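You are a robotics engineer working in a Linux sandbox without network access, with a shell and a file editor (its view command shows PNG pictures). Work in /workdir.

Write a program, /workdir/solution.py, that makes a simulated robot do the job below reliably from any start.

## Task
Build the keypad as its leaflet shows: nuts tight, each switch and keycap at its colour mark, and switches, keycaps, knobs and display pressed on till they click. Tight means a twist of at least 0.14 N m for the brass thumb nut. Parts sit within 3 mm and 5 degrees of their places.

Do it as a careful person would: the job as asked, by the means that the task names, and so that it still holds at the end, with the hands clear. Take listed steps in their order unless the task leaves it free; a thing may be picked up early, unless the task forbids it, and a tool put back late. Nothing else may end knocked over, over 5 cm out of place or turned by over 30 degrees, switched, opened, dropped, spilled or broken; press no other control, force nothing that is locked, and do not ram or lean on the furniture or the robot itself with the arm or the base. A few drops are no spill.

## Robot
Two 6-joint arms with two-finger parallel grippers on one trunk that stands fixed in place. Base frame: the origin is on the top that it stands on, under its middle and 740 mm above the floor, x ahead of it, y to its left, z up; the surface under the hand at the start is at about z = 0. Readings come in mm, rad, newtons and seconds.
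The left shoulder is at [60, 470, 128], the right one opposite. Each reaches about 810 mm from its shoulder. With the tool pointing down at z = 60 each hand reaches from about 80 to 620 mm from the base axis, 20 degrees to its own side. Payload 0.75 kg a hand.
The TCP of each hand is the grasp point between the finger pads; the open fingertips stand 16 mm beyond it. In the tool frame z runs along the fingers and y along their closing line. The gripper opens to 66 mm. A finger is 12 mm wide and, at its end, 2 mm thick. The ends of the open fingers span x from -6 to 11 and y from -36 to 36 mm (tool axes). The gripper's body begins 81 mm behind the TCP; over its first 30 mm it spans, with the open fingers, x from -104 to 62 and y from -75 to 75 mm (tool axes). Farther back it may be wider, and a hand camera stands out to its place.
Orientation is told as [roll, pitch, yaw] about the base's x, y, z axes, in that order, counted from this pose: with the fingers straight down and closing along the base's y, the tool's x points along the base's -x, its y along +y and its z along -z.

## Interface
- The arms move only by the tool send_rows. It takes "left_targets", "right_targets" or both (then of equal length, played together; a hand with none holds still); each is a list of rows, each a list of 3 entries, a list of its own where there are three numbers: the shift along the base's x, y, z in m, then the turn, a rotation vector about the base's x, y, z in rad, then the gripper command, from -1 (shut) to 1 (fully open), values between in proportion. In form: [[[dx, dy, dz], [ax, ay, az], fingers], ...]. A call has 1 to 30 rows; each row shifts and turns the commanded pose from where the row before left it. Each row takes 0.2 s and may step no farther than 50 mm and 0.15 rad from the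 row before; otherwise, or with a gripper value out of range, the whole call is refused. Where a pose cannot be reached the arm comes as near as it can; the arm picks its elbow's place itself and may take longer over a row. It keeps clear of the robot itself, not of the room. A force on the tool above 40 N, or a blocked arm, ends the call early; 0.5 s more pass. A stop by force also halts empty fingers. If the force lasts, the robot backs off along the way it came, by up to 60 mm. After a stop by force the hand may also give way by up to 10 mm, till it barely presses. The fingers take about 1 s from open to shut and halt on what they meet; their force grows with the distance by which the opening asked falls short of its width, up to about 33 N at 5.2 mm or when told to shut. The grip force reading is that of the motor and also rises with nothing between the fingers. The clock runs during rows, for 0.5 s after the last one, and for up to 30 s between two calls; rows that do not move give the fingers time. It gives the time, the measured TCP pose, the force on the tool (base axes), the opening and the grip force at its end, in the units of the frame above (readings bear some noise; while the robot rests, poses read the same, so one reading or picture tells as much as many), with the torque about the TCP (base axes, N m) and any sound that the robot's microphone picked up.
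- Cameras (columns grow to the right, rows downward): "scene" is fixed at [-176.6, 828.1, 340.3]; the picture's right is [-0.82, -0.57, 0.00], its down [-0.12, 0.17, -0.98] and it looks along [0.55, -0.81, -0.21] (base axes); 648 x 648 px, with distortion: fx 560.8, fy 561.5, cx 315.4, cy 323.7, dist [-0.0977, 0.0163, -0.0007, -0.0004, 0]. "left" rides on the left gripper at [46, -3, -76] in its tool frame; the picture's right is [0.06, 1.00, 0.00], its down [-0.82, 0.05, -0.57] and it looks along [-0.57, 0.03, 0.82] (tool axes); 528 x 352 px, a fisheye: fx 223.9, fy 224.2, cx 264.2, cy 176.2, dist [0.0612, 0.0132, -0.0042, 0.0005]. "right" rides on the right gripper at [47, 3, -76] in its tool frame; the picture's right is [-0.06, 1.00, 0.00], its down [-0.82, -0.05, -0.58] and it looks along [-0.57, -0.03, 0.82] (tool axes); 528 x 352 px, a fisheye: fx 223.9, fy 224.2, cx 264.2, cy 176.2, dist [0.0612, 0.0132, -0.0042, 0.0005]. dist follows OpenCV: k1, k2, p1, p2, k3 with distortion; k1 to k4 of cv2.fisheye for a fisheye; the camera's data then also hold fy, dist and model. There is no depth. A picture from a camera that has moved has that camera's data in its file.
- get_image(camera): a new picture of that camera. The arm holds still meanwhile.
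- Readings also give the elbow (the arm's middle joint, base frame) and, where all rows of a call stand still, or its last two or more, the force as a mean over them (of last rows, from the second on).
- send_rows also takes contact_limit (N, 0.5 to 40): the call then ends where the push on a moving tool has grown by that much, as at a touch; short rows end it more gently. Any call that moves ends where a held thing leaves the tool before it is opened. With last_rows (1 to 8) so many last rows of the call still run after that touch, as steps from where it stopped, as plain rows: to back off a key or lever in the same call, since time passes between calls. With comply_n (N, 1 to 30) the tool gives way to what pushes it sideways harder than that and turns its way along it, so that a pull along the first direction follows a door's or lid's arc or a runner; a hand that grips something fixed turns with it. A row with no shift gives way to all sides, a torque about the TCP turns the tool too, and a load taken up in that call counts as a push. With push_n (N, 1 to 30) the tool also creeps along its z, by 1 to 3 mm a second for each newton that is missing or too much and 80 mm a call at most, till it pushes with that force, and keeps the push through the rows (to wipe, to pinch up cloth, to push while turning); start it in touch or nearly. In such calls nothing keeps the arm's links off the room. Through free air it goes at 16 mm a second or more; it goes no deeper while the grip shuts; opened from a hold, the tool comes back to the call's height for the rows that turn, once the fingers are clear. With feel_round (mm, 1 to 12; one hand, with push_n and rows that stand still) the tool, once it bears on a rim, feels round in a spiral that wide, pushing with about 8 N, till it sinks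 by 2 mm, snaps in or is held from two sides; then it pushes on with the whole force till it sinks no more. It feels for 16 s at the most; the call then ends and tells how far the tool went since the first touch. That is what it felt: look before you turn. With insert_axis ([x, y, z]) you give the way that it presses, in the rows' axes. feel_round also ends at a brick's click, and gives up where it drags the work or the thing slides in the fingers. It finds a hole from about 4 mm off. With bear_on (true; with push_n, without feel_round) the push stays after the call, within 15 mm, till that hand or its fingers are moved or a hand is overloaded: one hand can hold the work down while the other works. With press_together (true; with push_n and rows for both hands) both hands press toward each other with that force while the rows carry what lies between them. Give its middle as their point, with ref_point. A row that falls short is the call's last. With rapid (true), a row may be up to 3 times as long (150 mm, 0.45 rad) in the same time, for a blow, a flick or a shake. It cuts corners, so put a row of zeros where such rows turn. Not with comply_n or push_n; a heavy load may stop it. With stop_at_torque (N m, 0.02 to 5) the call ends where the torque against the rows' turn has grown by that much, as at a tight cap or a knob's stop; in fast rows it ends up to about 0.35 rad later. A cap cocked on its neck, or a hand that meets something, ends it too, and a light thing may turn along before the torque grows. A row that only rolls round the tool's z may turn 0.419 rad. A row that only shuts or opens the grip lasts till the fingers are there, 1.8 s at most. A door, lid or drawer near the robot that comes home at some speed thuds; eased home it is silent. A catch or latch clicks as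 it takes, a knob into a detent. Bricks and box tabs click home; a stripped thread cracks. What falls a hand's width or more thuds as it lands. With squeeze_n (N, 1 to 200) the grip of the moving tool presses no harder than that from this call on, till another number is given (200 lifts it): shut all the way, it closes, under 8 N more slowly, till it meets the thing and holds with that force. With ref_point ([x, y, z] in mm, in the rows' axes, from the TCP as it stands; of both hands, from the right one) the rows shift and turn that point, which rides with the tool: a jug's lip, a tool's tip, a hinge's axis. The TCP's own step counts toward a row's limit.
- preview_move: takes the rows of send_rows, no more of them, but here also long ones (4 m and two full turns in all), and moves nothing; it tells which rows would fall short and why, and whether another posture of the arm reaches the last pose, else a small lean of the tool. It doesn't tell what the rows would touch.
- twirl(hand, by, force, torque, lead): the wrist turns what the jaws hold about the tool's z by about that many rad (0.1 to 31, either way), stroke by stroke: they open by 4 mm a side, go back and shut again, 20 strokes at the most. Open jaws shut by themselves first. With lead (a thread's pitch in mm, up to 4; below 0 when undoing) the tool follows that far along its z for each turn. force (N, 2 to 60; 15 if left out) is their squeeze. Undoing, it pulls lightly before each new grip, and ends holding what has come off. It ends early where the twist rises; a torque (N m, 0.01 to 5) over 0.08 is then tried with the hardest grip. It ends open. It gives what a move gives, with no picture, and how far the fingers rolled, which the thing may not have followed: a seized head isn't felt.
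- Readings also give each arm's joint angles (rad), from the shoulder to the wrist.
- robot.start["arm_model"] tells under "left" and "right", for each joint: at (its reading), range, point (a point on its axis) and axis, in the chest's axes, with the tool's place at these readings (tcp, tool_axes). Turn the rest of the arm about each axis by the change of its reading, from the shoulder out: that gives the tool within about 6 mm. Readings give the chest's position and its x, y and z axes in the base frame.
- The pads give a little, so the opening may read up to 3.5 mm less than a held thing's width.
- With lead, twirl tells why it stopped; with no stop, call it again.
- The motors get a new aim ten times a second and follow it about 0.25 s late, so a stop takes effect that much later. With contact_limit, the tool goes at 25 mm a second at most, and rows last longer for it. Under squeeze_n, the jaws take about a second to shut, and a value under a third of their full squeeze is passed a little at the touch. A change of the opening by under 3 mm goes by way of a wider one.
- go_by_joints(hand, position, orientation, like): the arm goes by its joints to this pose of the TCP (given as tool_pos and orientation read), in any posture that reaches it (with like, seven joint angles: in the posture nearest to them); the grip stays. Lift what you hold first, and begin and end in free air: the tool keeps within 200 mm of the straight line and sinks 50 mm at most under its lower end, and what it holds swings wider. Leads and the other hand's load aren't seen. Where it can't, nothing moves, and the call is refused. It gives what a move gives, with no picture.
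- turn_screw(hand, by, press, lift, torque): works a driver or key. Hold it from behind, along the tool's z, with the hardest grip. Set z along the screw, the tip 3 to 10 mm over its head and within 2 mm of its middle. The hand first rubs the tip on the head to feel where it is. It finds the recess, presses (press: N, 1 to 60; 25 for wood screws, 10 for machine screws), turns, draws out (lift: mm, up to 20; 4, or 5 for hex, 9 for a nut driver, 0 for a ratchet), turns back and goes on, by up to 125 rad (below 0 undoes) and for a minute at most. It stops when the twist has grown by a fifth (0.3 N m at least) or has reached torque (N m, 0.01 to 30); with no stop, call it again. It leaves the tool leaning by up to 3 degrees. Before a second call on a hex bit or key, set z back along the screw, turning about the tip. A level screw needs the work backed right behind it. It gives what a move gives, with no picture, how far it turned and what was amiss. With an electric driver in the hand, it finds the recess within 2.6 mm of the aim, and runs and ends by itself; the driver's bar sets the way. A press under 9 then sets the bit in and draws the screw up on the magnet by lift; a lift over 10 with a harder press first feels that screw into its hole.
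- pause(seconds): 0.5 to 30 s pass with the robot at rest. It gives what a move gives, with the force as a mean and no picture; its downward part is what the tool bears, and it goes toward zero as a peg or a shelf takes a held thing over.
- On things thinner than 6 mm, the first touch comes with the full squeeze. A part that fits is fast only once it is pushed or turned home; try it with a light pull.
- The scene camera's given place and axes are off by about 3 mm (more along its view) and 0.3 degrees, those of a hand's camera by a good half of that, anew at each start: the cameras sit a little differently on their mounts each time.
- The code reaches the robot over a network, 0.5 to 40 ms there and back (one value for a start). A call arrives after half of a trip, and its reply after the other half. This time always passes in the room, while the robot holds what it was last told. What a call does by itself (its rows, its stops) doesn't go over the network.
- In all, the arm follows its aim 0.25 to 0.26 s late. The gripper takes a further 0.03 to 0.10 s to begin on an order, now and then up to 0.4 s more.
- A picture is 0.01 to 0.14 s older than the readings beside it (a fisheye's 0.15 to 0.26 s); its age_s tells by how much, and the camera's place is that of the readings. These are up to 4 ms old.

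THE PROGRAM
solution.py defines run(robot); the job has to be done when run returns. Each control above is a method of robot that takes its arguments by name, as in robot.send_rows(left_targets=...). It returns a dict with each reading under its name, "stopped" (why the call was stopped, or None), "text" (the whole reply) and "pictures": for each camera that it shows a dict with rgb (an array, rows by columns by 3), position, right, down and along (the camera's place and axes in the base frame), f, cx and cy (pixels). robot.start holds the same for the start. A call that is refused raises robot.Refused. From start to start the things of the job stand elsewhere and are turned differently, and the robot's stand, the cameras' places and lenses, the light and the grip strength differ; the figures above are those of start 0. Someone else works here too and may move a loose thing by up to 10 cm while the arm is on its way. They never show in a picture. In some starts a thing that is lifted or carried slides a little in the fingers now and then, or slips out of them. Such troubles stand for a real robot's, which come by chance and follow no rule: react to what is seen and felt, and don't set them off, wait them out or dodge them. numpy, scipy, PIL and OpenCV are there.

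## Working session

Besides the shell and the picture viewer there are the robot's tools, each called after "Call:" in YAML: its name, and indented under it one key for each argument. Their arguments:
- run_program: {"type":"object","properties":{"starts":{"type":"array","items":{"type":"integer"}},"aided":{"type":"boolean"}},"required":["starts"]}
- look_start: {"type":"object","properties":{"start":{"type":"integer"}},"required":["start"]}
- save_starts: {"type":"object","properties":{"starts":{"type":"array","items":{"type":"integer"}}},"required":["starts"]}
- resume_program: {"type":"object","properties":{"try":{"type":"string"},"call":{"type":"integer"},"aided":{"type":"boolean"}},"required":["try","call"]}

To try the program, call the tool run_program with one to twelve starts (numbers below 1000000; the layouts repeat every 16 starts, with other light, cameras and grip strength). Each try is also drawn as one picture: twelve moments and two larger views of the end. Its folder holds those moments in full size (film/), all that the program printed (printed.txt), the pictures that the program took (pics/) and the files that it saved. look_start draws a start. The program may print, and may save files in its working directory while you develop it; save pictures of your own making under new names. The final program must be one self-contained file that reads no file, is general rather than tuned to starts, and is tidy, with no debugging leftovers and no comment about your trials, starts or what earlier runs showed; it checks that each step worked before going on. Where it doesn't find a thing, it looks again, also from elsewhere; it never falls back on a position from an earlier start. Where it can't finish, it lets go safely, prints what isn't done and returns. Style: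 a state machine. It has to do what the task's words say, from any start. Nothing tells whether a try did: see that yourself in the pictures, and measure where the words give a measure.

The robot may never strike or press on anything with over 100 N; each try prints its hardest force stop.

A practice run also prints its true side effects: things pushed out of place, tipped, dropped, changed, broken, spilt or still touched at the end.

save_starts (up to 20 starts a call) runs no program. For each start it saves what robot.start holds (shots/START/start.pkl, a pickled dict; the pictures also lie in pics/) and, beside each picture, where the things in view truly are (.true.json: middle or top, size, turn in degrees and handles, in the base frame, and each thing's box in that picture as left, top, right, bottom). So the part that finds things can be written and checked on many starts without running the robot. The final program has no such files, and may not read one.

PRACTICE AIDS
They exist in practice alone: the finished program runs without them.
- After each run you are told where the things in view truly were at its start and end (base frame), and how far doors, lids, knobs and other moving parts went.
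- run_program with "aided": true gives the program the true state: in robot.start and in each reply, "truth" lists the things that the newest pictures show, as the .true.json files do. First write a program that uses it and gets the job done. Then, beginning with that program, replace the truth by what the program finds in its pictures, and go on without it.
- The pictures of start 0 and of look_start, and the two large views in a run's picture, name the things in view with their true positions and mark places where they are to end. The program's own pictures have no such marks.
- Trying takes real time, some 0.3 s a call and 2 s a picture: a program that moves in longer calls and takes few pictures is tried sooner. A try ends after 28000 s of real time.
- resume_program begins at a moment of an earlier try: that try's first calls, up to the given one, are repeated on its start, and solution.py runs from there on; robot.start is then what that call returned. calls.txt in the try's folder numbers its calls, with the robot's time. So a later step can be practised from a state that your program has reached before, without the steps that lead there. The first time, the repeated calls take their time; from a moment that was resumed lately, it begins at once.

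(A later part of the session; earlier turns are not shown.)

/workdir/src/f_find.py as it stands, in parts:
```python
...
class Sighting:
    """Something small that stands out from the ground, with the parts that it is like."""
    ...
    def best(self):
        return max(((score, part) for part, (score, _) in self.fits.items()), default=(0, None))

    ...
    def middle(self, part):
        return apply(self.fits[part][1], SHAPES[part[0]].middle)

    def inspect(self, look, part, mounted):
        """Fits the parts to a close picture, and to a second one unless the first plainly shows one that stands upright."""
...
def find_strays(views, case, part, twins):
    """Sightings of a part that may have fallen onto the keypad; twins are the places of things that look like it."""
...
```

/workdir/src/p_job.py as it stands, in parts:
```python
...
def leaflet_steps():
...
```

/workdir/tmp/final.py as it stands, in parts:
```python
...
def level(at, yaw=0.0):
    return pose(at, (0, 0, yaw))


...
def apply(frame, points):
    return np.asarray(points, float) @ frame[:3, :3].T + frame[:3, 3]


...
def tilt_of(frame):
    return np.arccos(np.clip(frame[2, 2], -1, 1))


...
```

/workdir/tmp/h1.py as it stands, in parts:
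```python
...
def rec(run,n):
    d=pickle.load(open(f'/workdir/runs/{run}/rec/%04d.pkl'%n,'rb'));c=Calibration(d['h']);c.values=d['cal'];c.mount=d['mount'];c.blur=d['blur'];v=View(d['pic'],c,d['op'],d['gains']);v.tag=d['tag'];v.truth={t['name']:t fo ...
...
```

```bash
cd /workdir; cat src/f_find.py
```

```text
# ---------------------------------------------------------------- finding the small parts

# Each part is (kind, paint), in the leaflet's order.
PARTS = ([("nut", "brass")] * 2 + [(kind, colour) for kind in ("switch", "cap") for colour in COLOURS]
         + [("display", "purple")] + [("knob", "grey")] * 2)
PAINT_HUES = {"red": 3, "brown": 20, "brass": 40, "yellow": 43, "green": 127, "blue": 220, "purple": 263}
FAINT_EDGE = 2.5
STRAY_FLOOR = 14.0      # about how high, in the case's frame, a part rests that has fallen onto the keypad
# How alike a part has to be to count as shown on the keypad.
SHOWN = {"nut": 0.55, "switch": 0.6, "cap": 0.6, "display": 0.6, "knob": 0.5}


def find_mat(views):
    """The corners of the grey mat, as far as it lies on the right arm's side."""
    grid = ground_grid((120, -500), (510, 150), MAT_TOP, 2.0)
    rgb = seen_from_above(views, [view.rgb for view in views], grid)[0]
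    grey = (rgb[..., 0] - rgb[..., 2] < 0.15 * rgb.max(axis=2)) & (rgb.max(axis=2) > 90)
    grey = cv2.morphologyEx(grey.astype(np.uint8), cv2.MORPH_OPEN, np.ones((9, 9), np.uint8))
    _, labels, stats, _ = cv2.connectedComponentsWithStats(grey)
    grey = labels == 1 + np.argmax(stats[1:, cv2.CC_STAT_AREA])
    xs, ys = grid[:, 0, 0], grid[0, :, 1]
    columns, rows = grey.sum(axis=0) > 80, grey.sum(axis=1) > 150
    near, far = xs[grey.argmax(axis=0)], xs[::-1][grey[::-1].argmax(axis=0)]
    slope, *_ = theilslopes(near[columns], ys[columns])
    near, far = (np.median((edge - slope * ys)[columns]) for edge in (near, far))
    end = np.median((ys[grey.argmax(axis=1)] + slope * xs)[rows])
    return apply(level((0, 0, 0), -slope), [(near, end, 0), (far, end, 0), (far, 400, 0), (near, 400, 0)])


def inside(corners, point):
    """How far a point lies inside a polygon; below 0 outside."""
    return cv2.pointPolygonTest(np.array(corners[:, :2], np.float32), (float(point[0]), float(point[1])), True)


def grey_share(view, points):
    """How many of these points show the grey of the mat rather than the table."""
    pixels = view.project(points)
    colours = sample(view.rgb, pixels)[view.shows(pixels)]
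    return np.mean(np.r_[colours[:, 0] - colours[:, 2] < 0.15 * colours.max(axis=1), 0.5])


def floors_at(view, at):
    """The heights on which a small part may rest here, by the colour of the ground around it."""
    grey = grey_share(view, np.vstack([at + circle(diameter, 0) for diameter in (38, 48)]))
    return [MAT_TOP] if grey > 0.8 else [0.0] if grey < 0.2 else [MAT_TOP, 0.0]


def strangeness(view):
    """How much each pixel differs from the ground around it."""
    total = cv2.blur(np.dstack([view.rgb, np.ones_like(view.free)]) * view.free[..., None], (41, 41))
    filled = np.where(view.free[..., None] > 0, view.rgb, total[..., :3] / (total[..., 3:] + 1e-6))
    width = int(55 * view.focal[0] / view.camera[2, 3]) | 1
    ground = cv2.medianBlur(np.clip(filled * 0.8, 0, 255).astype(np.uint8), min(width, 151)) / np.float32(0.8)
    return misfit(view.rgb - shaded(ground, view.rgb)).astype(np.float32)


def blobs(views, region):
    """The places where something small and round stands out from the ground, and how clearly."""
    cell, width = 1.5, 8 / 1.5
    grid = ground_grid(region[0], region[1], 12, cell)
    image = cv2.GaussianBlur(seen_from_above(views, [strangeness(view) for view in views], grid)[0], (0, 0), width)
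    xx, yy, xy = (cv2.Sobel(image, cv2.CV_32F, *order) / 4 for order in ((2, 0), (0, 2), (1, 1)))
    roundness = (-(xx + yy) / 2 - np.hypot((xx - yy) / 2, xy)) * width ** 2
    peaks = (roundness == cv2.dilate(roundness, np.ones((21, 21), np.uint8))) & (roundness > 0.1)
    return list(zip(grid[peaks], roundness[peaks]))


def clear_views(views, at, count):
    """The nearest views that show all of a small part here."""
    ring = at + circle(26, 0)
    usable = [view for view in views if near_camera(view, at, 1.3) and view.shows(view.project(ring)).mean() > 0.85]
    return sorted(usable, key=lambda view: np.linalg.norm(view.camera[:3, 3] - at))[:count]


def edge_field(rgb):
    """For each pixel the direction of its edge, as a doubled angle; 1 long where the edge is clear."""
    image = cv2.GaussianBlur(rgb.astype(np.float32) @ CONTRAST.T, (0, 0), 0.6)
    across, down = cv2.Sobel(image, -1, 1, 0) / 8, cv2.Sobel(image, -1, 0, 1) / 8
    field = np.dstack([np.sum(across ** 2 - down ** 2, axis=2), np.sum(2 * across * down, axis=2)])
    return field / (np.sum(across ** 2 + down ** 2, axis=2, keepdims=True) + np.float32(FAINT_EDGE ** 2))


class Matcher:
    """Compares the edges of a drawn part with those of a picture, up to some mm around a point.

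    With a paint, places of another colour count for less."""

    def __init__(self, view, at, shape, around, paint=None):
        radius = np.linalg.norm(shape.size) / 2
        self.view, self.at, self.shape = view, at, shape
        self.small, large = Patch(view, at, radius), Patch(view, at, radius + around)
        self.field = edge_field(large.rgb) * cv2.erode(large.free, np.ones((5, 5), np.uint8))[..., None]
        self.power = np.sum(self.field ** 2, axis=2)
        self.painted = np.exp(-misfit(large.rgb - nearest_shade(large.rgb, paint))).astype(np.float32) if paint else None

    def match(self, frame):
        """How alike the edges are at best, from 0 to 1, and the pose shifted sideways to that place."""
        drawn = self.small.paint(self.shape, frame, self.shape.inks, np.float32((100, 100, 160)))
        template = edge_field(drawn)
        covered = cv2.dilate((drawn[..., 2] < 130).astype(np.float32), np.ones((3, 3), np.uint8))
        power = cv2.matchTemplate(self.power, covered, cv2.TM_CCORR) + np.sum(template ** 2)
        scores = 2 * cv2.matchTemplate(self.field, template, cv2.TM_CCORR) / power
        if self.painted is not None:
            body = ((drawn[..., 0] > 85) & (drawn[..., 2] < drawn[..., 0] + 20)).astype(np.float32)
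            scores *= np.minimum(0.4 + cv2.matchTemplate(self.painted, body, cv2.TM_CCORR) / (body.sum() + 3), 1)
        _, score, _, pixel = cv2.minMaxLoc(scores)
        pixel = self.view.project(self.at) + pixel - (len(scores) - 1) / 2
        return score, pose(self.view.on_plane(self.view.rays(pixel), self.at[2]) - self.at) @ frame


def paint_of(patches, kind, frame):
    """The paint, among those of this kind of part, that its colour comes nearest to; None if it is like none."""
    shape, totals = SHAPES[kind], np.full((2, 4), 1e-6)
    for patch in patches:
        cover = patch.cover(shape, frame)[..., 1:]
        glare = (patch.rgb.min(axis=2) > 175) & (kind in ("nut", "knob", "display"))
        for material in (BODY, BLACK):
            weights = cover[..., shape.materials[1:] == material].sum(axis=2) ** 4 * patch.free * (1 - 0.95 * glare)
            totals[material] += np.r_[np.tensordot(weights, patch.rgb), weights.sum()]
    body, black = (totals[:, :3] / totals[:, 3:]).astype(np.float32)
    if body.max() < 45 or kind == "switch" and black.max() > 0.8 * body.max():
        return None
    hue, saturation, _ = cv2.cvtColor(body.reshape(1, 1, 3), cv2.COLOR_RGB2HSV).ravel()
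    paints = [paint for other, paint in PARTS if other == kind]
    if saturation < (0.1 if shape.mirrors and not 80 < hue < 170 else 0.24):
        paint = next((paint for paint in paints if paint not in PAINT_HUES), None)
    else:
        apart = {paint: abs(wrap(hue - PAINT_HUES[paint], 360)) for paint in paints if paint in PAINT_HUES}
        paint = min((paint for paint in apart if apart[paint] < 35), key=apart.get, default=None)
    return paint if paint and body.max() > (PAINTS[paint][1] + 0.08) * max(PAINTS[paint][0]) else None


def patches_of(views, kind, frame):
    shape = SHAPES[kind]
    return [Patch(view, apply(frame, shape.middle), np.linalg.norm(shape.size) / 2 + 7) for view in views]


def likeness(views, kind, frame, paint=None):
    """How well a part in this pose matches the edges in the pictures."""
    shape = SHAPES[kind]
    return float(np.mean([Matcher(view, apply(frame, shape.middle), shape, 0, paint).match(frame)[0] for view in views]))


def guesses(view, at, kind, floor, tilts, around, paint=None):
    """For each tilt, how alike the best match is and its pose; the best first."""
    shape, found = SHAPES[kind], []
    for tilt in np.radians(tilts):
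        period = 2 * np.pi if tilt % np.pi else shape.period
        frames = [shape.resting(at, floor, yaw, tilt) for yaw in np.arange(0, period - 0.01, np.pi / 12).tolist() or [0]]
        middle = view.on_plane(view.rays(view.project(at)), apply(frames[0], shape.middle)[2])
        matcher = Matcher(view, middle, shape, around, paint)
        found.append(max((matcher.match(pose(np.r_[(middle - at)[:2], 0]) @ frame) for frame in frames), key=first))
    return sorted(found, key=first, reverse=True)


def standing_parts(view, at, floor, around):
    """For each part that may stand here, a keycap also on its head: how alike it is, and its pose."""
    fits = {}
    for kind, shape in SHAPES.items():
        score, frame = guesses(view, at, kind, floor, (0, 180) if kind == "cap" else (0,), around + 6 * (kind == "display"))[0]
        patches = patches_of([view], kind, frame)
        paint = score > 0.4 and paint_of(patches, kind, frame)
        if paint:
            frame = fit_shape(patches, (kind, paint), frame, (2, 2, 0, 0, 0, 0.15 * bool(shape.period)), (1, 0))
            fits[kind, paint] = max(score, likeness([view], kind, frame)) + 0.1 * (paint in ("grey", "white")), frame
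    return fits


def in_depth(view, other, kind, frame, paint):
    """A pose that fits one picture, shifted along its line of sight to where it fits the other one best."""
    middle = apply(frame, SHAPES[kind].middle)
    depths = np.arange(-24 if middle[2] > 24 else -12, 7.6, 1.5)
    options = [pose(unit(middle - view.camera[:3, 3]) * depth) @ frame for depth in depths]
    return max(options, key=lambda option: likeness([other], kind, option, paint))


def lying_parts(views, at, floor, kind, wanted, mounted):
    """The same for one kind of part in any way that it can lie or lean, from two pictures.

    The wanted paint is looked for first; mounted are the middles of the parts on the keypad, which do not count."""
    shape, fits = SHAPES[kind], {}

    def fitted(frame, margins):
        patches = patches_of(views, kind, frame)
        paint = paint_of(patches, kind, frame)
        if paint:
            spreads = (4, 4, 4, 0.25, 0.25, 0.25 * bool(shape.period or tilt_of(frame)))
            frame = fit_shape(patches, (kind, paint), frame, spreads, margins)
            faint = tilt_of(frame) < 1 if paint in ("grey", "white") else paint == "brass" and 1 < tilt_of(frame) < 2.4
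            paint, fit = paint_of(patches, kind, frame), (likeness(views, kind, frame) + 0.1 * faint, frame)
        if paint and all(np.linalg.norm(apply(frame, shape.middle) - place) > 6 for place in mounted):
            fits[kind, paint] = max(fit, fits.get((kind, paint), fit), key=first)

    for view, other in (views, views[::-1]):
        for _, frame in guesses(view, at, kind, floor, shape.rests, 18, wanted)[:3]:
            fitted(in_depth(view, other, kind, frame, wanted), (2, 2, 1, 1, 0, 0))
    for _, frame in list(fits.values()):
        fitted(frame, (1, 1, 0, 0))
    return fits


def knob_places(views, region):
    """The places that look like a knob, which hardly stands out from the mat but by its edges."""
    found = []
    for at in ground_grid(region[0], region[1], 15, 30.0).reshape(-1, 3):
        for view in clear_views(views, at, 1):
            score, frame = guesses(view, at, "knob", MAT_TOP, (0,), 18)[0]
            found += [(apply(frame, (0, 0, 4)), score)] if score > 0.45 else []
    return sorted(found, key=lambda entry: -entry[1])


class Sighting:
    """Something small that stands out from the ground, with the parts that it is like."""

    def __init__(self, at, clearness, fits, disturbed=False, floor=None):
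        self.at, self.clearness = at, clearness
        self.disturbed = disturbed      # whether it may have fallen or been knocked
        self.floor = floor              # about how high it rests, if it lies on the keypad
        self.ruled_out, self.views = set(), []
        self.tried = []                 # the tool poses with which the hand has reached for it
        self.take(fits)

    def take(self, fits):
        """Takes over these fits, each a likeness and a pose by its part, and the place of a convincing one."""
        self.fits = fits
        score, part = self.best()
        if score > 0.75:
            self.at = self.middle(part)

    def best(self):
        return max(((score, part) for part, (score, _) in self.fits.items()), default=(0, None))

    def score(self, part):
        return self.fits.get(part, (0,))[0]

    def middle(self, part):
        return apply(self.fits[part][1], SHAPES[part[0]].middle)

    def inspect(self, look, part, mounted):
        """Fits the parts to a close picture, and to a second one unless the first plainly shows one that stands upright."""
        self.views, at = [look([])], self.at
        floors = [self.floor] if self.floor else floors_at(self.views[0], at)
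        self.take({} if self.floor else standing_parts(self.views[0], at, np.mean(floors), 14))
        score, seen = self.best()
        plain = score > (0.86 if seen == part else 0.97) and tilt_of(self.fits[seen][1]) < 1
        if not plain or self.disturbed or len(floors) > 1:
            self.at, fits = self.at if seen == part else at, {}
            self.views.append(look(self.views))
            for kind in {other[0] for other in PARTS if other[1] == part[1] or self.score(other) > 0.7}:
                fits.update(lying_parts(self.views, self.at, np.mean(floors), kind, part[1], mounted))
            self.take(fits)

    def split_off(self, part):
        """Keeps the fits that lie where that of this part does. Returns sightings for the convincing ones among the rest."""
        beside = [other for other in self.fits if np.linalg.norm(self.middle(other) - self.middle(part)) > 11]
        others = [Sighting(self.at, 0.5, {other: self.fits[other]}) for other in beside if self.score(other) > 0.75]
        self.fits = {other: fit for other, fit in self.fits.items() if other not in beside}
        self.at = self.middle(part)
        return others

    def rating(self, part, taken_for):
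        """How likely this is the part. What is like no part may still be one that lies on its side."""
        own, rival = self.score(part), self.score(taken_for)
        same_paint = any(paint == part[1] for _, paint in self.fits)
        odd = 0.3 * min(self.clearness, 0.6) + 0.2 * same_paint + 0.2
        return max(own, odd) - 2 * max(rival - max(own, 0.75), 0) + 0.4 * (self.disturbed and own > 0)


def shared_out(sightings, parts):
    """The part that each sighting is taken for, if each of these parts goes to the one that is most like it."""
    parts, taken_for = list(parts), {}
    matches = [(score, sighting, part) for sighting in sightings for part, (score, _) in sighting.fits.items()]
    for _, sighting, part in sorted(matches, key=first, reverse=True):
        if part in parts and sighting not in taken_for:
            parts.remove(part)
            taken_for[sighting] = part
    return taken_for


def find_sightings(views, footprint, region):
    """The small things that lie in a region, outside the footprint of the case."""
    places, sightings = blobs(views, region), []
    for at, _ in knob_places(views, region):
        places += [(at, 0.1)] if all(np.linalg.norm((at - other)[:2]) > 10 for other, _ in places) else []
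    for at, clearness in places:
        if beside_feet(at) > 12 and inside(footprint, at) < -6 and clear_views(views, at, 1):
            options = [standing_parts(view, at, np.mean(floors_at(view, at)), 8) for view in clear_views(views, at, 2)]
            fits = {part: fit for option in options for part, fit in option.items()
                    if fit[0] >= max(other.get(part, fit)[0] for other in options)}
            sightings.append(Sighting(at, clearness, fits))
    return distinct(sightings)


def find_strays(views, case, part, twins):
    """Sightings of a part that may have fallen onto the keypad; twins are the places of things that look like it."""
    (kind, paint), floor, sightings = part, case[2, 3] + STRAY_FLOOR, []
    for at in apply(case, ground_grid((-110, -22), (111, 23), 20, 22.0).reshape(-1, 3)):
        views_here = clear_views(views, at, 2)
        for view, other in zip(views_here, views_here[::-1]):
            score, frame = guesses(view, at, kind, floor, SHAPES[kind].rests, 12, paint)[0]
            if score > 0.5:
                frame = in_depth(view, other, kind, frame, paint)
                score, middle = likeness(views_here, kind, frame, paint), apply(frame, SHAPES[kind].middle)
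                if score > 0.45 and all(np.linalg.norm((middle - place)[:2]) > 10 for place in twins):
                    sightings.append(Sighting(middle, 0.25, {part: (score, frame)}, score > 0.78, floor))
    return distinct(sightings)[:3]


def distinct(sightings):
    """One sighting for each place, the most convincing first."""
    kept = []
    for sighting in sorted(sightings, key=lambda entry: -entry.best()[0]):
        kept += [sighting] if all(np.linalg.norm((sighting.at - other.at)[:2]) > 14 for other in kept) else []
    return kept
```

```bash
cd /workdir; cat src/o_plan.py; cat tmp/harness.py; cat tmp/wrap_full.py; cat tmp/i2.py tmp/v2.py
```

```text
# ---------------------------------------------------------------- choosing grips and places

# For each kind of part: how high above its underside the fingertips take it; the height of its underside in the
# case's frame where it first meets its seat, where it has surely found it and where it is home; the hardest push.
Fitting = namedtuple("Fitting", "tips entry found home force")
FITTINGS = {"nut": Fitting(4, STUD_TOP, 20, 16.6, 0), "switch": Fitting(7.5, 16.6, 14.3, 11.6, 16),
            "cap": Fitting(3.5, 26.6, 21.3, 22.6, 14), "display": Fitting(3, 15.6, 13.8, 11.6, 16),
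            "knob": Fitting(4, 30.5, 26, 20, 18)}
TIGHT = 0.14            # the twist of a tight nut, in N m
NUT_OFF_MIDDLE = 2.5    # a nut is held nearer to the tool's axis than the middle of the fingertips is
LETTING_GO = 20         # how much wider than a part the fingers open, so that they do not brush it on their way up
STUD_GAP = 34           # how far they open around a stud or the nut on it
# A finger's cross-sections, each as z, its back and its front along x, and its thickness; and points that fill it.
FINGER_CUTS = np.array([(-35, -20, 20.5, 40), (-22, -15.4, 17.5, 19), (16.2, -1.4, 8.5, 2)])
FINGER = np.array([(x, y, z) for z in np.linspace(-35, 16.2, 10)
                   for back, front, thick in [[np.interp(z, FINGER_CUTS[:, 0], column) for column in FINGER_CUTS.T[1:]]]
                   for x, y in product(np.linspace(back, front, 4), np.linspace(0, thick, 3))])
# part is the pose of the part, tool that of the tool in the part's frame; direct grips are fit for mounting it.
Grip = namedtuple("Grip", "cost part tool width gap direct")
# end is -1 or 1 along the case, grip the tool's pose in the case's frame, way the poses that the case goes through.
Drag = namedtuple("Drag", "worth side end grip way")


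def clearance(points, boxes):
    """How far the points stay from the table and from boxes, each a pose and two corners; below 0 inside."""
    least = points[:, 2].min()
    for frame, (low, high) in boxes:
        local = (points - frame[:3, 3]) @ frame[:3, :3]
        beyond = np.maximum(low - local, local - high)
        least = min(least, np.min(np.linalg.norm(np.maximum(beyond, 0), axis=1) + np.minimum(beyond.max(axis=1), 0)))
    return least


def finger_points(gap):
    """Points all over the fingers, in the tool's frame."""
    return np.vstack([(FINGER + (0, gap / 2, 0)) * (1, sign, 1) for sign in (1, -1)])


def crowding(tool, gap, boxes):
    """The cost of the fingers and the gripper's body coming near to other things."""
    return shortfall([clearance(apply(tool, finger_points(gap)), boxes) / 2.2, clearance(apply(tool, GRIPPER_BODY), boxes) / 12])


def direct_grip(kind):
    """The tool pose, in a small part's frame, that is fit for mounting it."""
    tool = grip_pose(FITTINGS[kind].tips * UP, (kind == "display") * np.pi / 2)
    return tool @ pose((NUT_OFF_MIDDLE * (kind == "nut"), 0, 0))


def grips(side, kind, frame, boxes):
    """The ways to take hold of a small part, one for each way that the hand can point."""
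    shape, options, middle = SHAPES[kind], [], apply(frame, SHAPES[kind].middle)
    boxes = [box for box in boxes if clearance(middle[None] + 30 * UP, [box]) < 40 or clearance(middle[None], [box]) < 80]
    if not shape.period and tilt_of(frame) > 0.1:
        frame = frame @ level((0, 0, 0), np.arctan2(-frame[2, 0], frame[2, 1]))

    def rated(cost, part, tool, width, direct, wider=0.0):
        if (part @ tool)[2, 2] > -0.6:
            return []
        cost += 2 * strain(side, part @ tool) + 2 * abs((part @ tool)[2, 1])
        return [Grip(cost + crowding(part @ tool, width + wider + room, boxes) + extra, part, tool, width, width + wider + room, direct)
                for room, extra in ((15, 0), (7, 0.4)) if cost < 7]

    def best_depth(cost, part, tool, width, wider):
        """tool has its TCP in the part's middle."""
        return sorted((grip for depth in (3, 1, -1, -3) for grip in rated(
            cost - depth / 8, part, tool @ pose(depth * UP - TIPS), width, False, wider)), key=first)[:1]

    # Close to the arm's foot the hand cannot always square up to the part.
    skews = (0, 0.3, -0.3, 0.6, -0.6) if beside_feet(middle) < 85 else (0,)
    for quarter in np.arange(0, 3.99, 1 if shape.period else 1 / 3):
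        lengthwise = kind == "display" and quarter % 2 == 1
        part = frame @ level((0, 0, 0), (quarter - lengthwise) * np.pi / 2)
        width = shape.size[0 if lengthwise else 1]
        if tilt_of(frame) < 0.12 and lengthwise == (kind == "display"):
            options += sorted(rated(0, part, direct_grip(kind), width, True), key=first)[:1]
        for skew, lean in product(skews, np.radians(range(-150, 151, 10))):
            tool = nudged(grip_pose(shape.middle, lengthwise * np.pi / 2, lean) @ pose(TIPS), np.r_[0, 0, 0, skew * part[2, :3]])
            options += best_depth(1 + abs(lean) + abs(skew), part, tool, width, 14 * abs(skew))
    # Where a part is hemmed in, any grip from above will do that gets it out.
    yaws = np.arange(24) * np.pi / 12
    spans = [(apply(frame, shape.corners) - middle) @ (-np.sin(yaw), np.cos(yaw), 0) for yaw in yaws]
    least = min(np.ptp(span) for span in spans)
    for (yaw, span), lean in product(zip(yaws, spans), (0, 0.35, -0.35)):
        tool, wider = grip_pose(middle, yaw, lean) @ pose(TIPS + (0, (span.max() + span.min()) / 2, 0)), np.ptp(span) - least
        options += best_depth(4 + abs(lean) + wider / 5, frame, inverse(frame) @ tool, least, wider) if wider < 8 else []
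    return options


def setting_down(side, kind, held, at, boxes):
    """The tool pose that sets a held part down on this point as nearly upright as the arm can."""
    options = []
    for yaw, lean in product(np.arange(12) * np.pi / 6, np.arange(-0.85, 0.66, 0.05)):
        tool = grip_pose(at, yaw, lean)
        lowest = min(SHAPES[kind].lowest(tool @ held), apply(tool, finger_points(20))[:, 2].min())
        tool = raised(tool, at[2] - lowest)
        cost = 3 * tilt_of(tool @ held) + strain(side, tool) + strain(side, raised(tool, 60))
        options.append((cost + shortfall([clearance(apply(tool, GRIPPER_BODY), boxes) / 15]), tool))
    return min(options, key=first)[1]


def board_grips():
    """The tool poses that hold a board by its long edges, with the nearer hole in the camera's view."""
    return [grip_pose((-32 * np.cos(yaw), 0, -1.5), yaw) for yaw in (0, np.pi)]


def board_view(frame, tool):
    """The tool pose from which to look at a board that is taken or laid down with this grip."""
    return raised(frame @ tool @ pose((40, 0, 0)), 42)


def by_header(tool):
    """The same grip, moved onto the header of the circuit board."""
    return pose(HEADER.mean(axis=0) - 3.5 * UP - apply(tool, TIPS)) @ tool


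def footprint(board, frame):
    return apply(frame, square(*board.size[:2]))


def awkwardness(case, boards_left, mat):
    """How badly the case lies for the arms that have to work on it."""
    ends = apply(case, [(x, y + CIRCUIT.seat[1], 0) for x, y in ENCODERS])
    room = [(575 - reach_of("right", ends).max()) / 35, (ends[:, 0].min() - 150) / 40, (440 - ends[:, 0].max()) / 30,
            (min(inside(mat, corner) for corner in footprint(CASE, case)) + 15) / 20]
    if boards_left:
        room.append((575 - reach_of("left", apply(case, [(0, 0, 0), (0, STUD_Y, 0)])).max()) / 30)
    return shortfall(room)


def beside_case(case, points):
    """How far points lie outside the case, seen from above."""
    local = (np.reshape(points, (-1, 3)) - case[:3, 3]) @ case[:3, :2]
    return np.linalg.norm(np.maximum(np.abs(local) - CASE.size[:2] / 2, 0), axis=1)


def dragged(case, end, goal):
    """The poses that the case goes through as the stud at one end (-1 or 1) is lifted and led to its goal.

    The feet at the other end trail behind it, like the wheel of a barrow."""
    stud, feet = (end * STUD_X[1], STUD_Y, 0), (-end * 110, 0, 0)
    frames = [level(case[:3, 3], yaw_of(case))]
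    start = apply(frames[0], stud)
    stop = np.r_[apply(goal, stud)[:2], start[2]]
    for at in np.linspace(start, stop, 2 + int(np.linalg.norm(stop - start) / 8))[1:]:
        before, after = (complex(*(point - apply(frames[-1], feet))[:2]) for point in (apply(frames[-1], stud), at))
        frames.append(level(at, yaw_of(frames[-1]) + np.angle(after / before)) @ pose(-np.array(stud)))
    return frames


def next_drag(case, goal, mat, top, boxes, side_in_use):
    """The drag that brings the case nearest to its goal, or None; top is the height from which the studs stand free.

    An end whose feet are off the mat comes first, or they would catch on its edge."""
    options = []
    for side, end, yaw, lean in product(SHOULDERS, (-1, 1), np.arange(12) * np.pi / 6, (0, 0.3, -0.3, 0.5, -0.5)):
        grip = grip_pose((end * STUD_X[1], STUD_Y, top + 5 * abs(lean)), yaw, lean)

        def within_reach(frame):
            return span_of(side, frame @ grip) < 612 and strain(side, eased(side, frame @ grip, 585)) < 1

        way = list(takewhile(within_reach, dragged(case, end, goal))) if within_reach(case) else []
        if len(way) > 2:
            overhang = 25 - min(inside(mat, corner) for corner in apply(case, square(0, 40, 0, (end * 110, 0))))
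            ease = 4 * (side == side_in_use) + 2 * abs(np.cos(yaw)) + 0.5 * end * np.cos(yaw) - 10 * abs(lean)
            ease -= 3 * min(strain(side, case @ grip), 2) + 20 * crowding(case @ raised(grip, 3), STUD_GAP, boxes)
            options.append(Drag(len(way) + np.interp(overhang, (0, 20, 30), (0, 10, 60)) + ease, side, end, grip, way))
    return max(options, key=first, default=None)


def in_the_way(way, goal, points):
    """Which small parts, given by their middles, the case would touch on this way or crowd at its goal."""
    return (np.min([beside_case(frame, points) for frame in way], axis=0) < 22) | (beside_case(goal, points) < 32)


def place_for_case(case, boards_left, mat, boards, parts):
    """A pose for the case that the arms reach well and that keeps clear of boards and parts, given as points."""
    options = []
    for x, y, yaw in product(range(250, 371, 10), range(-110, 41, 10), np.radians(range(-60, 61, 10))):
        goal = level((x, y, case[2, 3]), yaw_of(case) + wrap(yaw - yaw_of(case), np.pi))
        way = np.linalg.norm(step_to(case, goal) * (1, 1, 0, 0, 0, 100))
        near_boards = shortfall(beside_case(goal, boards).min(initial=100) / 15 - 0.5)
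        options.append((awkwardness(goal, boards_left, mat) + near_boards + way / 3000, goal))
    options = [(cost + 0.15 * in_the_way(line(case, goal, 20), goal, parts).sum(), goal) for cost, goal in sorted(options, key=first)[:100]]
    return min(options, key=first)[1]
# dev harness: exec'd inside solution.py during development
exec(open('/workdir/tmp/dev.py').read())
import re,traceback
LOG=open('log.txt','w')
def log(*a): print(*a,file=LOG,flush=True)
def start_no(): return int(os.getcwd().split('start')[-1].split('_')[0])
def text(r): return ' '.join(l for l in r['text'].split('\n') if not re.match(r'(left_|right_|chest|time:|stops so far|hardest press|(left|right) joints allow)',l)).strip()[:200]
def ps(F): return '%s %s'%(F[:3,3].round(1),np.degrees(Rotation.from_matrix(F[:3,:3]).as_euler('xyz')).round(1))
class Spy:
    def __init__(s,robot): s.r=robot;s.start=robot.start;s.n=0;s.truth={};s.Refused=robot.Refused;s.last=None;s.time=0;s.tag=''
    def __getattr__(s,name):
        f=getattr(s.r,name)
        def call(**k):
            r=f(**k);s.n+=1;s.last=r;s.time=r.get('time',s.time)
            for t in r.get('truth') or []: s.truth[t['name']]=t
            if (name!='get_image' or 'heard' in r['text']) and text(r): log('  #%d'%s.n,name,{a:b for a,b in k.items() if a.startswith('stop')} or '','|',text(r))
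            return r
        return call
def _look(a):
    r=a.listen(a.robot.get_image(camera=a.side));p=r['pictures'][a.side]
    d=dict(h=a.side,pic=p,tag=a.robot.tag,op=float(a.reading('opening')),truth=r.get('truth'),cal=a.calibration.values.copy(),mount=a.calibration.mount,gains=a.gains,blur=a.calibration.blur)
    os.makedirs('rec',exist_ok=True);pickle.dump(d,open('rec/%04d.pkl'%a.robot.n,'wb'))
    v=View(p,a.calibration,float(a.reading('opening')),a.gains);v.n=a.robot.n;return v
Arm.look=_look
def traced(cls):
    import functools
    for name in 'survey clear_way move_case find_board pick_board start_nut lay_board put_board_back check_board find_part pick_part set_part_down check_hold align_part press_part press_again press_from_above check_part run_nut_down take_nut_anew tighten_nut recover lose_part finish take_back final_check'.split():
        if not hasattr(cls,name): continue
        def wrap_(f,name):
            @functools.wraps(f)
            def g(s):
                s.robot.tag=name+' '+(s.step.name if s.to_do else '');log('%s #%d t=%.0f cpu=%.0f wall=%.0f'%(s.robot.tag,s.robot.n,s.robot.time,time.process_time(),time.time()-T0));return f(s)
            return g
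        setattr(cls,name,wrap_(getattr(cls,name),name))
T0=time.time();traced(Job)
def dev_run(robot,prepare=None):
    import contextlib
    J=Job(Spy(robot))
    if prepare: prepare(J)
    try:
        with contextlib.redirect_stdout(LOG): J.run()
    except Exception: log(traceback.format_exc())
    log('END t=%.0f'%J.robot.time)
import random
def VARIANT(step): return random.choice((0,0.5) if step.kind=='cap' else (0,1))
exec(open('/workdir/tmp/harness.py').read())
CAP=3000
def run(robot):
    choose=Job.choose_step
    def choose_step(J):
        if J.robot.time>CAP or J.step.failures>8 if J.to_do else 0: J.left_undone+=J.to_do[:99 if J.robot.time>CAP else 1];J.to_do=J.to_do[99 if J.robot.time>CAP else 1:]
        return choose(J)
    Job.choose_step=choose_step
    dev_run(robot)
__name__='x'
exec(open('/workdir/tmp/i1.py').read())
C=[c for c in pickle.load(open('/workdir/tmp/insp.pkl','rb')) if len(c['ns'])==2 and (c['true'] is not None or c['own']>0.7)]
sel=[c for c in C if c['own']<0.86]+[c for c in C if c['own']>=0.86][::int(sys.argv[2])]
sel=sel[int(sys.argv[1])::2]
for c in sel:
    V=[rec(c['run'],n) for n in c['ns']];t=time.time()
    onk=c['at'][2]>24
    s=Sighting(c['at'].copy(),.5,{},True,24 if onk else None);it=iter(V);s.inspect(lambda e:next(it),c['part'])
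    f=s.fits.get(c['part'],(0,np.eye(4)));mid=apply(f[1],SHAPES[c['part'][0]].middle)
    print(c['run'][2:],c['part'],c['ns'][0],'old %.2f new %.2f'%(c['own'],f[0]),'best',s.best()[1] if s.best()[1]!=c['part'] else '','tilt %.0f'%np.degrees(tilt_of(f[1])),'' if c['true'] is None else (mid-c['true']).round(),'%.1fs'%(time.time()-t),flush=True)
__name__='x'
exec(open('/workdir/tmp/h1.py').read())
import glob
rows=[]
for f in sorted(glob.glob('/workdir/runs/032_start*/log.txt')):
    for m in re.finditer(r"inspect \('nut', 'brass'\) \[(.*?)\] \[(\d+), (\d+)\] (\{.*?\}) (.*)",open(f).read()):
        rows.append((f.split('/')[3],np.array(m[1].split(),float),int(m[2]),int(m[3]),m[5]))
for run,at,a,b,old in rows[int(sys.argv[1])::2]:
    V=[rec(run,a),rec(run,b)];S=SHAPES['nut'];out=[]
    for rests in ((0,25),(90,115),(180,)):
        S.rests=rests;f=lying_parts(V,at,8.0,'nut').get(('nut','brass'),(0,np.eye(4)))
        out.append('%.2f t%3.0f low %4.1f'%(f[0],np.degrees(tilt_of(f[1])),S.lowest(f[1])))
    print(run[-3:],a,' | '.join(out),old[-20:],flush=True)
```

```bash
cd /workdir; cat src/m_arm.py; cat tmp/h1.py
```

```text
# ---------------------------------------------------------------- moving an arm

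FULL_OPENING = 66.0
TRAVEL_HEIGHT = 100.0
LONGEST_SPAN = 598.0        # from shoulder to wrist
STIFFNESS = np.array([400.0, 400.0, 180.0, 60.0, 60.0, 10.0])     # of the joints, in N m for each rad
LIGHT_PUSH = 9.5            # in N, for a part that has not yet found its hole
UP = np.array([0, 0, 1.0])
GRIPPER_BODY = np.array([(x, sign * y, -81) for x, y in ((-104, 25), (-25, 75), (25, 75), (62, 25)) for sign in (1, -1)])
# The balls, as middle and radius, that the robot keeps clear of its own foot.
HAND_BALLS = np.array([(0, sign * y, z, radius) for y, z, radius in ((31, -14, 53), (32, -64, 68)) for sign in (1, -1)])
SIDE_WALL, LEAFLETS = 615.0, 575.0      # the y and the x that the hand's body has to stay within


class Trouble(Exception):
    """A step did not work out."""


def raised(frame, by):
    return pose(by * UP) @ frame


def reach_of(side, points):
    """How far points lie from a shoulder, seen from above."""
    return np.linalg.norm(np.asarray(points)[..., :2] - SHOULDERS[side][:2], axis=-1)


def outward_at(side, frame):
    return unit(np.r_[frame[:2, 3] - SHOULDERS[side][:2], 0])


def span_of(side, tool):
    return np.linalg.norm(apply(tool, (0, 0, -WRIST_TO_TCP)) - SHOULDERS[side])


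def eased(side, tool, longest=LONGEST_SPAN):
    """The pose, leant outward about the TCP as far as it takes to come within the arm's reach."""
    for _ in range(160):
        if span_of(side, tool) <= longest:
            break
        tool = nudged(tool, np.r_[0, 0, 0, 0.005 * np.cross(outward_at(side, tool), UP)])
    return tool


def line(start, goal, pace):
    """Poses along the straight way from start to goal, pace mm apart at most."""
    step = step_to(start, goal)
    count = int(np.ceil(max(np.linalg.norm(step[:3]) / pace, np.linalg.norm(step[3:]) / 0.1, 1)))
    return [nudged(start, step * k / count) for k in range(1, count + 1)]


def grip_pose(at, yaw=0.0, lean=0.0):
    """The tool pose that has the middle of the fingertips at this point, leaning about their closing line."""
    return hand_down(at, yaw) @ pose(turn=(0, lean, 0)) @ pose(-TIPS)


def shortfall(room):
    """The cost of too little room: 0 from a room of 1 up, 1 where there is none."""
    return float(np.sum(np.maximum(1 - np.asarray(room), 0) ** 2))


def strain(side, tool):
    """How near a tool pose comes to the arm's limits and to the room: 0 when easy, above 1 when not to be used."""
    joints = joints_for(side, tool)
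    if joints is None:
        return 100.0
    body = apply(tool, GRIPPER_BODY)
    balls = apply(tool, HAND_BALLS[:, :3])
    off_foot = np.hypot(np.maximum(reach_of(side, balls) - 82, 0), np.maximum(balls[:, 2] - 70, 0)) - HAND_BALLS[:, 3]
    off_pole = np.linalg.norm(body[:, :2], axis=1) - FEET[0][1]
    elbow = abs(SHOULDERS[side][1] + 300 * np.sin(joints[1]) * np.sin(joints[0]))
    return shortfall([(LONGEST_SPAN - span_of(side, tool)) / 45, (3.0 - joints[2]) / 0.3, (1.7 - abs(joints[3])) / 0.5,
                      (2.15 - joints[4]) / 0.2, (joints[4] - 0.15) / 0.2, (2.9 - abs(joints[5])) / 0.5,
                      (SIDE_WALL - 35 - elbow) / 25, (SIDE_WALL - np.abs(body[:, 1]).max()) / 30,
                      (body[:, 2].min() - 28) / 15, (LEAFLETS - body[:, 0].max()) / 50,
                      off_foot.min() / 15, off_pole.min() / 25])


def sweep(side, start, goal, pace):
    """Poses between two poses, along which all joints turn evenly."""
    ends = [joints_for(side, eased(side, frame)) for frame in (start, goal)]
    if any(joints is None for joints in ends):
        raise Trouble(f"the {side} arm does not reach there")

    def poses(count):
        return [chain(side, joints)[0] for joints in np.linspace(*ends, count + 1)]

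    coarse = poses(8)
    steps = np.linalg.norm(np.reshape([step_to(a, b) for a, b in zip(coarse, coarse[1:])], (8, 2, 3)), axis=2)
    return poses(int(np.ceil(8 * np.max(steps / (pace, 0.135)) + 1e-6)))[1:]


def way_out(side, frame):
    """Two poses that lead from near the robot's feet to where the hand can turn freely."""
    drawn_out = pose(outward_at(side, frame) * max(260 - reach_of(side, frame[:3, 3]), 0)) @ frame
    swing = pose(SHOULDERS[side], (0, 0, 0.05 * np.sign(SHOULDERS[side][1]))) @ pose(-SHOULDERS[side])
    swung = drawn_out
    while np.linalg.norm(swung[:2, 3]) < 200:
        swung = swing @ swung
    return [drawn_out, swung]


class Arm:
    """One arm with its camera. Goals are true poses; the calibration turns them into commands."""

    def __init__(self, robot, side):
        self.robot, self.side = robot, side
        self.calibration = Calibration(side)
        self.gains = (1, 1, 1)
        self.reply = robot.start
        self.aim = self.read_pose()     # the commanded pose
        self.sure_of_aim = False
        self.lag = np.zeros(6)          # how far the joints stay behind their aim at the end of a descent
        self.gap = FULL_OPENING
        self.snaps = self.pops = 0      # how often a part has been heard to snap in, and to pop out again

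    def reading(self, name):
        return np.array(self.reply[f"{self.side}_{name}"])

    def read_pose(self):
        frame = hand_down(self.reading("tool_pos"))
        frame[:3, :3] = Rotation.from_euler("xyz", self.reading("orientation")).as_matrix() @ frame[:3, :3]
        return frame

    def true_pose(self):
        return self.calibration.to_true(self.read_pose())

    def to_read(self, goal):
        for longest in (604, 598, 590, 580):
            read = self.calibration.to_read(eased(self.side, goal, longest))
            if read is not None:
                return eased(self.side, read)
        raise Trouble(f"the {self.side} arm does not reach there")

    def listen(self, reply):
        heard = "".join(row for row in reply["text"].splitlines() if row.startswith("heard"))
        self.snaps, self.pops = self.snaps + heard.count("snap"), self.pops + heard.count("pop")
        return reply

    def clicks(self):
        """How many parts have snapped in and have stayed so."""
        return self.snaps - self.pops

    def look(self):
        picture = self.listen(self.robot.get_image(camera=self.side))["pictures"][self.side]
        return View(picture, self.calibration, float(self.reading("opening")), self.gains)

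    def rows(self, aims):
        fingers = float(np.clip(2 * self.gap / FULL_OPENING - 1, -1, 1))
        steps = [step_to(a, b) for a, b in zip([self.aim] + aims, aims)]
        return {f"{self.side}_targets": [[(step[:3] / 1000).tolist(), step[3:].tolist(), fingers] for step in steps]}

    def follow(self, aims, **options):
        """Sends one row for each commanded pose. Returns why the arm stopped early, if it did."""
        for begin in range(0, len(aims), 30):
            batch = [eased(self.side, aim) for aim in aims[begin:begin + 30]]
            self.reply = self.listen(self.robot.send_rows(**self.rows(batch), **options))
            stopped = self.reply["stopped"] or ("out of reach" if "out of reach" in self.reply["text"] else None)
            if stopped:
                self.aim, self.sure_of_aim = self.read_pose(), False
                return stopped
            self.aim = batch[-1]
        return None

    def take_command(self):
        """Makes the commanded pose a known one again; the hand has to be in free air."""
        aim = eased(self.side, raised(self.read_pose(), 10))
        orientation = Rotation.from_matrix((aim @ hand_down((0, 0, 0)))[:3, :3]).as_euler("xyz")
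        with suppress(self.robot.Refused):
            self.reply = self.listen(self.robot.go_by_joints(
                hand=self.side, position=aim[:3, 3].tolist(), orientation=orientation.tolist(),
                like=self.reading("joint angles").tolist()))
            self.aim, self.sure_of_aim = aim, True

    def move(self, aims):
        stopped = self.follow(aims)
        if stopped:
            raise Trouble(f"the {self.side} arm was stopped on its way: {stopped}")

    def shift(self, step, pace=20.0, rest=0, **options):
        """Shifts (and turns) the commanded pose in a straight line."""
        aims = line(self.aim, nudged(self.aim, np.r_[step, np.zeros(6 - len(step))]), pace)
        return self.follow(aims + aims[-1:] * rest, **options)

    def rise(self, by, pace=15.0):
        """Lifts the hand into free air."""
        self.shift(by * UP, pace, rest=2)
        self.take_command()

    def draw_up(self, by, step):
        """Raises the aim step by step until the tool has followed by this much."""
        top = self.read_pose()[2, 3] + by
        for _ in range(int(40 / step)):
            if self.read_pose()[2, 3] < top:
                self.shift(step * UP, pace=4, rest=2)

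    def way_to(self, aim, over, pace):
        """Commanded poses that lead up to the height over, across, and down to the aim."""
        start, end = (eased(self.side, raised(frame, max(over - frame[2, 3], 0))) for frame in (self.aim, aim))
        stops = [start, end]
        if np.linalg.norm(step_to(start, end) / (90, 90, 500, 0.4, 0.4, 0.4)) > 1:
            stops[1:1] = way_out(self.side, start) + way_out(self.side, end)[::-1]
        aims = line(self.aim, start, 25) if start[2, 3] > self.aim[2, 3] + 1 else []
        for before, after in zip(stops, stops[1:]):
            aims += [] if np.allclose(before, after) else sweep(self.side, before, after, pace)
        return aims + (line(end, aim, 25) if end[2, 3] > aim[2, 3] + 1 else [aim])

    def can_go(self, goal):
        """Whether the way to this pose keeps clear of the robot itself."""
        aims = self.way_to(self.to_read(goal), TRAVEL_HEIGHT, 40.0)
        if beside_feet(np.array(aims)[:, :3, 3]).min() > 150:
            return True
        rows = self.rows(aims[::-(1 + len(aims) // 30)][::-1])
        return "every row is in reach" in self.robot.preview_move(**rows)["text"]

    def go(self, goal, over=TRAVEL_HEIGHT, pace=40.0):
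        """Comes to rest at about this pose, crossing at the height over or higher."""
        aims = self.way_to(self.to_read(goal), over, pace)
        self.move(aims + aims[-1:] * 3)

    def land(self, goal, tolerance=0.5, over=0.0, pace=40.0, attempts=4):
        """Comes down onto this pose, and again until it is within tolerance. Returns the step that is left.

        Coming from a leaning, turned pose above, all joints take up their friction the same way each time."""
        read = self.to_read(goal)
        for attempt in range(attempts):
            aim = nudged(read, self.lag)
            above = nudged(aim, np.r_[32 * UP, 0.05 * outward_at(self.side, read) + 0.03 * UP])
            way = self.way_to(above, over, pace) if over and not attempt else line(self.aim, above, 20)
            self.move(way + [above] * 2 + line(above, raised(aim, 11), 7) + line(raised(aim, 11), aim, 3) + [aim] * 2)
            miss = step_to(self.read_pose(), read)
            self.lag = self.lag + miss * (0.6 if attempt else 1)
            if attempts > 1: log('    land',attempt,(miss*[1,1,1,57,57,57]).round(1))  #dbg
            if np.linalg.norm(miss * (1, 1, 0.25, 30, 30, 60)) < tolerance * (1 + attempt / 4):
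                break
        return miss

    def arrive(self, goal, over=TRAVEL_HEIGHT, pace=40.0):
        """Comes down onto a pose in free air at a new place, and learns the joints' lag there."""
        self.lag = np.zeros(6)
        self.land(goal, over=over, pace=pace, attempts=1)

    def sink_to(self, height, beyond=3.0):
        """Lowers the tool to this true height, aiming at most beyond mm deeper. Returns how far above it stays."""
        left = self.true_pose()[2, 3] - height
        room = left + beyond
        while left > 0.5 and room > 0.3:
            step = min(max(left - 0.7, 0.8), room)
            self.move(line(self.aim, raised(self.aim, -step), 3.0) + [raised(self.aim, -step)])
            room, left = room - step, self.true_pose()[2, 3] - height
        return left

    def set_gap(self, gap, squeeze=200):
        self.gap = min(gap, FULL_OPENING)
        self.follow([self.aim] * 2, squeeze_n=squeeze)

    def holds(self, width, slack=2.0):
        return self.gap == 0 and max(width - 4, 2) < self.reading("opening") < width + slack

    def roll(self, by, step=0.41, **options):
        """Turns the tool about its own axis. Returns why it stopped early, if it did."""
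        count = int(np.ceil(abs(by) / step))
        aims = [self.aim @ level((0, 0, 0), by * k / count) for k in range(1, count + 1)]
        return self.follow(aims + aims[-1:] * 2, **options)

    def roll_to(self, angle, step=0.41, **options):
        return self.roll(angle - joints_for(self.side, self.aim)[5], step, **options)

    def push(self):
        return float(self.reading("contact_force")[2])

    def twist(self):
        return float(self.reading("torque")[2])

    def feel_down(self, depth, ease=1.0):
        """Lowers the tool until it bears on something, by this depth at most. Returns whether it does.

        ease is the share of the push that it then takes back."""
        free, top = self.push(), self.read_pose()[2, 3]
        lead = self.aim[2, 3] - top
        while top - self.read_pose()[2, 3] < depth:
            self.move([raised(self.aim, -2.5)] * 3)
            lost = lead - (self.aim[2, 3] - self.read_pose()[2, 3])
            if self.push() - free > 3 and lost > 1 or lost > 8:
                log('    felt after %.1f lost %.1f push %.1f'%(top-self.read_pose()[2,3],lost,self.push()-free))  #dbg
                self.move([raised(self.aim, ease * lost)] * 2)
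                return True
        return False

    def press(self, force, depth, clicks, lightly=0.0):
        """Bears straight down until the clicks come to this count, up to this force and depth.

        Over the first mm of the way, as many as lightly tells, it gives only a light push.
        Returns the aim at which it would barely press."""
        start, free, top = self.aim, self.push(), self.read_pose()[2, 3]
        joints = joints_for(self.side, start)
        tool, axes, places = chain(self.side, joints)
        # Under a load the soft joints would also push sideways, unless the aim gives way with them.
        bent = joints - np.cross(axes, tool[:3, 3] - places)[:, 2] / 1000 / STIFFNESS
        give = step_to(start, chain(self.side, bent)[0]) * (1, 1, 0, 1, 1, 1)
        load = 0.0
        seen = []  #dbg
        for sunk in np.arange(2.5, depth + 1.5 * force, 2.5):
            if self.follow([nudged(raised(start, -sunk), 0.45 * max(load - 6, 0) * give)] * 3):
                return self.aim
            load, down = self.push() - free, top - self.read_pose()[2, 3]
            seen.append('%.1f/%.0f'%(down,load))  #dbg
            if self.clicks() >= clicks or load > (force if down > lightly else LIGHT_PUSH) or down > depth:
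                break
        log('    press lightly %.1f'%lightly,*seen)  #dbg
        return raised(start, -down)

    def feel_round(self, force):
        """Seeks the hole under the part in the hand and pushes the part into it."""
        self.follow([self.aim] * 30, push_n=force, feel_round=3)
        self.aim, self.sure_of_aim = self.read_pose(), False
exec(open('/workdir/tmp/dev.py').read())
import re
ims=[]
def rec(run,n):
    d=pickle.load(open(f'/workdir/runs/{run}/rec/%04d.pkl'%n,'rb'));c=Calibration(d['h']);c.values=d['cal'];c.mount=d['mount'];c.blur=d['blur'];v=View(d['pic'],c,d['op'],d['gains']);v.tag=d['tag'];v.truth={t['name']:t for t in d['truth'] or []};v.n=n;return v
if __name__=='__main__':
  for s in sys.argv[2:]:
    run='029_start'+s;L=open(f'/workdir/runs/{run}/log.txt').read()
    for m in re.finditer(r'hold #(\d+) loose \[(.*?)\] (\S+) taken \[(.*?)\] (\S+) at \[(.*?)\]',L):
        v=rec(run,int(m[1]))
        if not re.search(sys.argv[1],v.tag): continue
        ims.append(label(crop(v.in_tool(),(2.5,0,15),30,3),f'{s} {v.n} {m[5]} {m[6]}'))
  show(ims[:32],8)
```

```bash
cd /workdir; cat > tmp/w1.py <<'EOF'
__name__='x'
exec(open('/workdir/tmp/h1.py').read())
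def mounted_upto(case,names):
    st=leaflet_steps()
    return [s for s in st if not s.board and s.name in names]
def test(run,ns,pair,casep,yaw,part,names,true):
    case=level(casep,np.radians(yaw));V=[rec(run,n) for n in ns]
    done=mounted_upto(case,names)
    twins=[s.seat[:3,3] for s in done if s.part==part]+[CIRCUIT.seat+(*at,0) for at in ENCODERS]
    t=time.time();S=find_strays(V,case,part,apply(case,np.reshape(twins,(-1,3))))
    print(run,part,'true',true,'strays %.1fs'%(time.time()-t),[(s.at.round(),round(s.best()[0],2),s.disturbed) for s in S],flush=True)
    mounted=[apply(case@s.seat,s.shape.middle) for s in done]
    for at in [s.at for s in S[:1]]+[np.array(true,float)+(6,-5,0)]:
        if not pair: break
        s=Sighting(at.copy(),.5,{},False,case[2,3]+STRAY_FLOOR);it=iter([rec(run,n) for n in pair]);t=time.time()
        s.inspect(lambda e:next(it),part,mounted)
        print('   inspect from',at.round(),{p:(round(f[0],2),s.middle(p).round(),round(np.degrees(tilt_of(f[1])))) for p,f in s.fits.items()},'%.1fs'%(time.time()-t),flush=True)
for run,n in (('032_start99',816),('032_start99',1183),('032_start126',663),('032_start108',620)):
    v=rec(run,n);print(run,n,v.tag,{k:np.round(t.get('middle',t.get('top'))).tolist() for k,t in v.truth.items()})
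EOF
python3 tmp/w1.py; grep -n "DONE\|slipped" runs/032_start99/log.txt | head -30; grep -n "DONE\|slipped" runs/032_start126/log.txt | head -30; grep -n "DONE\|slipped" runs/032_start108/log.txt | head -30
```

```text
115:DONE circuit board failures 0
136:DONE damper failures 0
158:DONE switch plate failures 0
179:the brass nut slipped out of the fingers
327:the brass nut slipped out of the fingers
377:DONE brass nut failures 0
397:the red switch slipped out of the fingers
464:DONE red switch failures 3
485:the brown switch slipped out of the fingers
587:the blue switch slipped out of the fingers
51:DONE circuit board failures 0
71:DONE damper failures 0
91:DONE switch plate failures 0
151:DONE brass nut failures 0
213:DONE brass nut failures 1
236:the red switch slipped out of the fingers
302:DONE red switch failures 3
347:the brown switch slipped out of the fingers
444:DONE blue switch failures 0
471:DONE white switch failures 0
508:the green switch slipped out of the fingers
525:the green switch slipped out of the fingers
552:DONE green switch failures 3
612:DONE yellow switch failures 2
635:the red cap slipped out of the fingers
696:DONE red cap failures 3
724:DONE blue cap failures 0
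753:DONE white cap failures 0
44:the circuit board slipped out of the fingers
84:the circuit board slipped out of the fingers
121:DONE circuit board failures 4
167:DONE damper failures 2
194:DONE switch plate failures 0
246:DONE brass nut failures 0
293:DONE brass nut failures 0
313:the red switch slipped out of the fingers
395:DONE red switch failures 5
422:DONE brown switch failures 0
442:the blue switch slipped out of the fingers
468:the blue switch slipped out of the fingers
541:DONE blue switch failures 6
568:DONE white switch failures 0
601:DONE green switch failures 0
643:DONE yellow switch failures 1
674:DONE red cap failures 0
692:the brown cap slipped out of the fingers
722:DONE brown cap failures 1
749:DONE blue cap failures 0
766:DONE blue cap failures 0
783:the white cap slipped out of the fingers
810:DONE white cap failures 1
834:DONE green cap failures 0
859:DONE yellow cap failures 0
903:DONE purple display failures 1AttributeError: 'NoneType' object has no attribute 'rint'

The above exception was the direct cause of the following exception:

Traceback (most recent call last):
  File "/workdir/tmp/w1.py", line 19, in <module>
    v=rec(run,n);print(run,n,v.tag,{k:np.round(t.get('middle',t.get('top'))).tolist() for k,t in v.truth.items()})
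                                      ~~~~~~~~^^^^^^^^^^^^^^^^^^^^^^^^^^^^^^
TypeError: loop of ufunc does not support argument 0 of type NoneType which has no callable rint method
```

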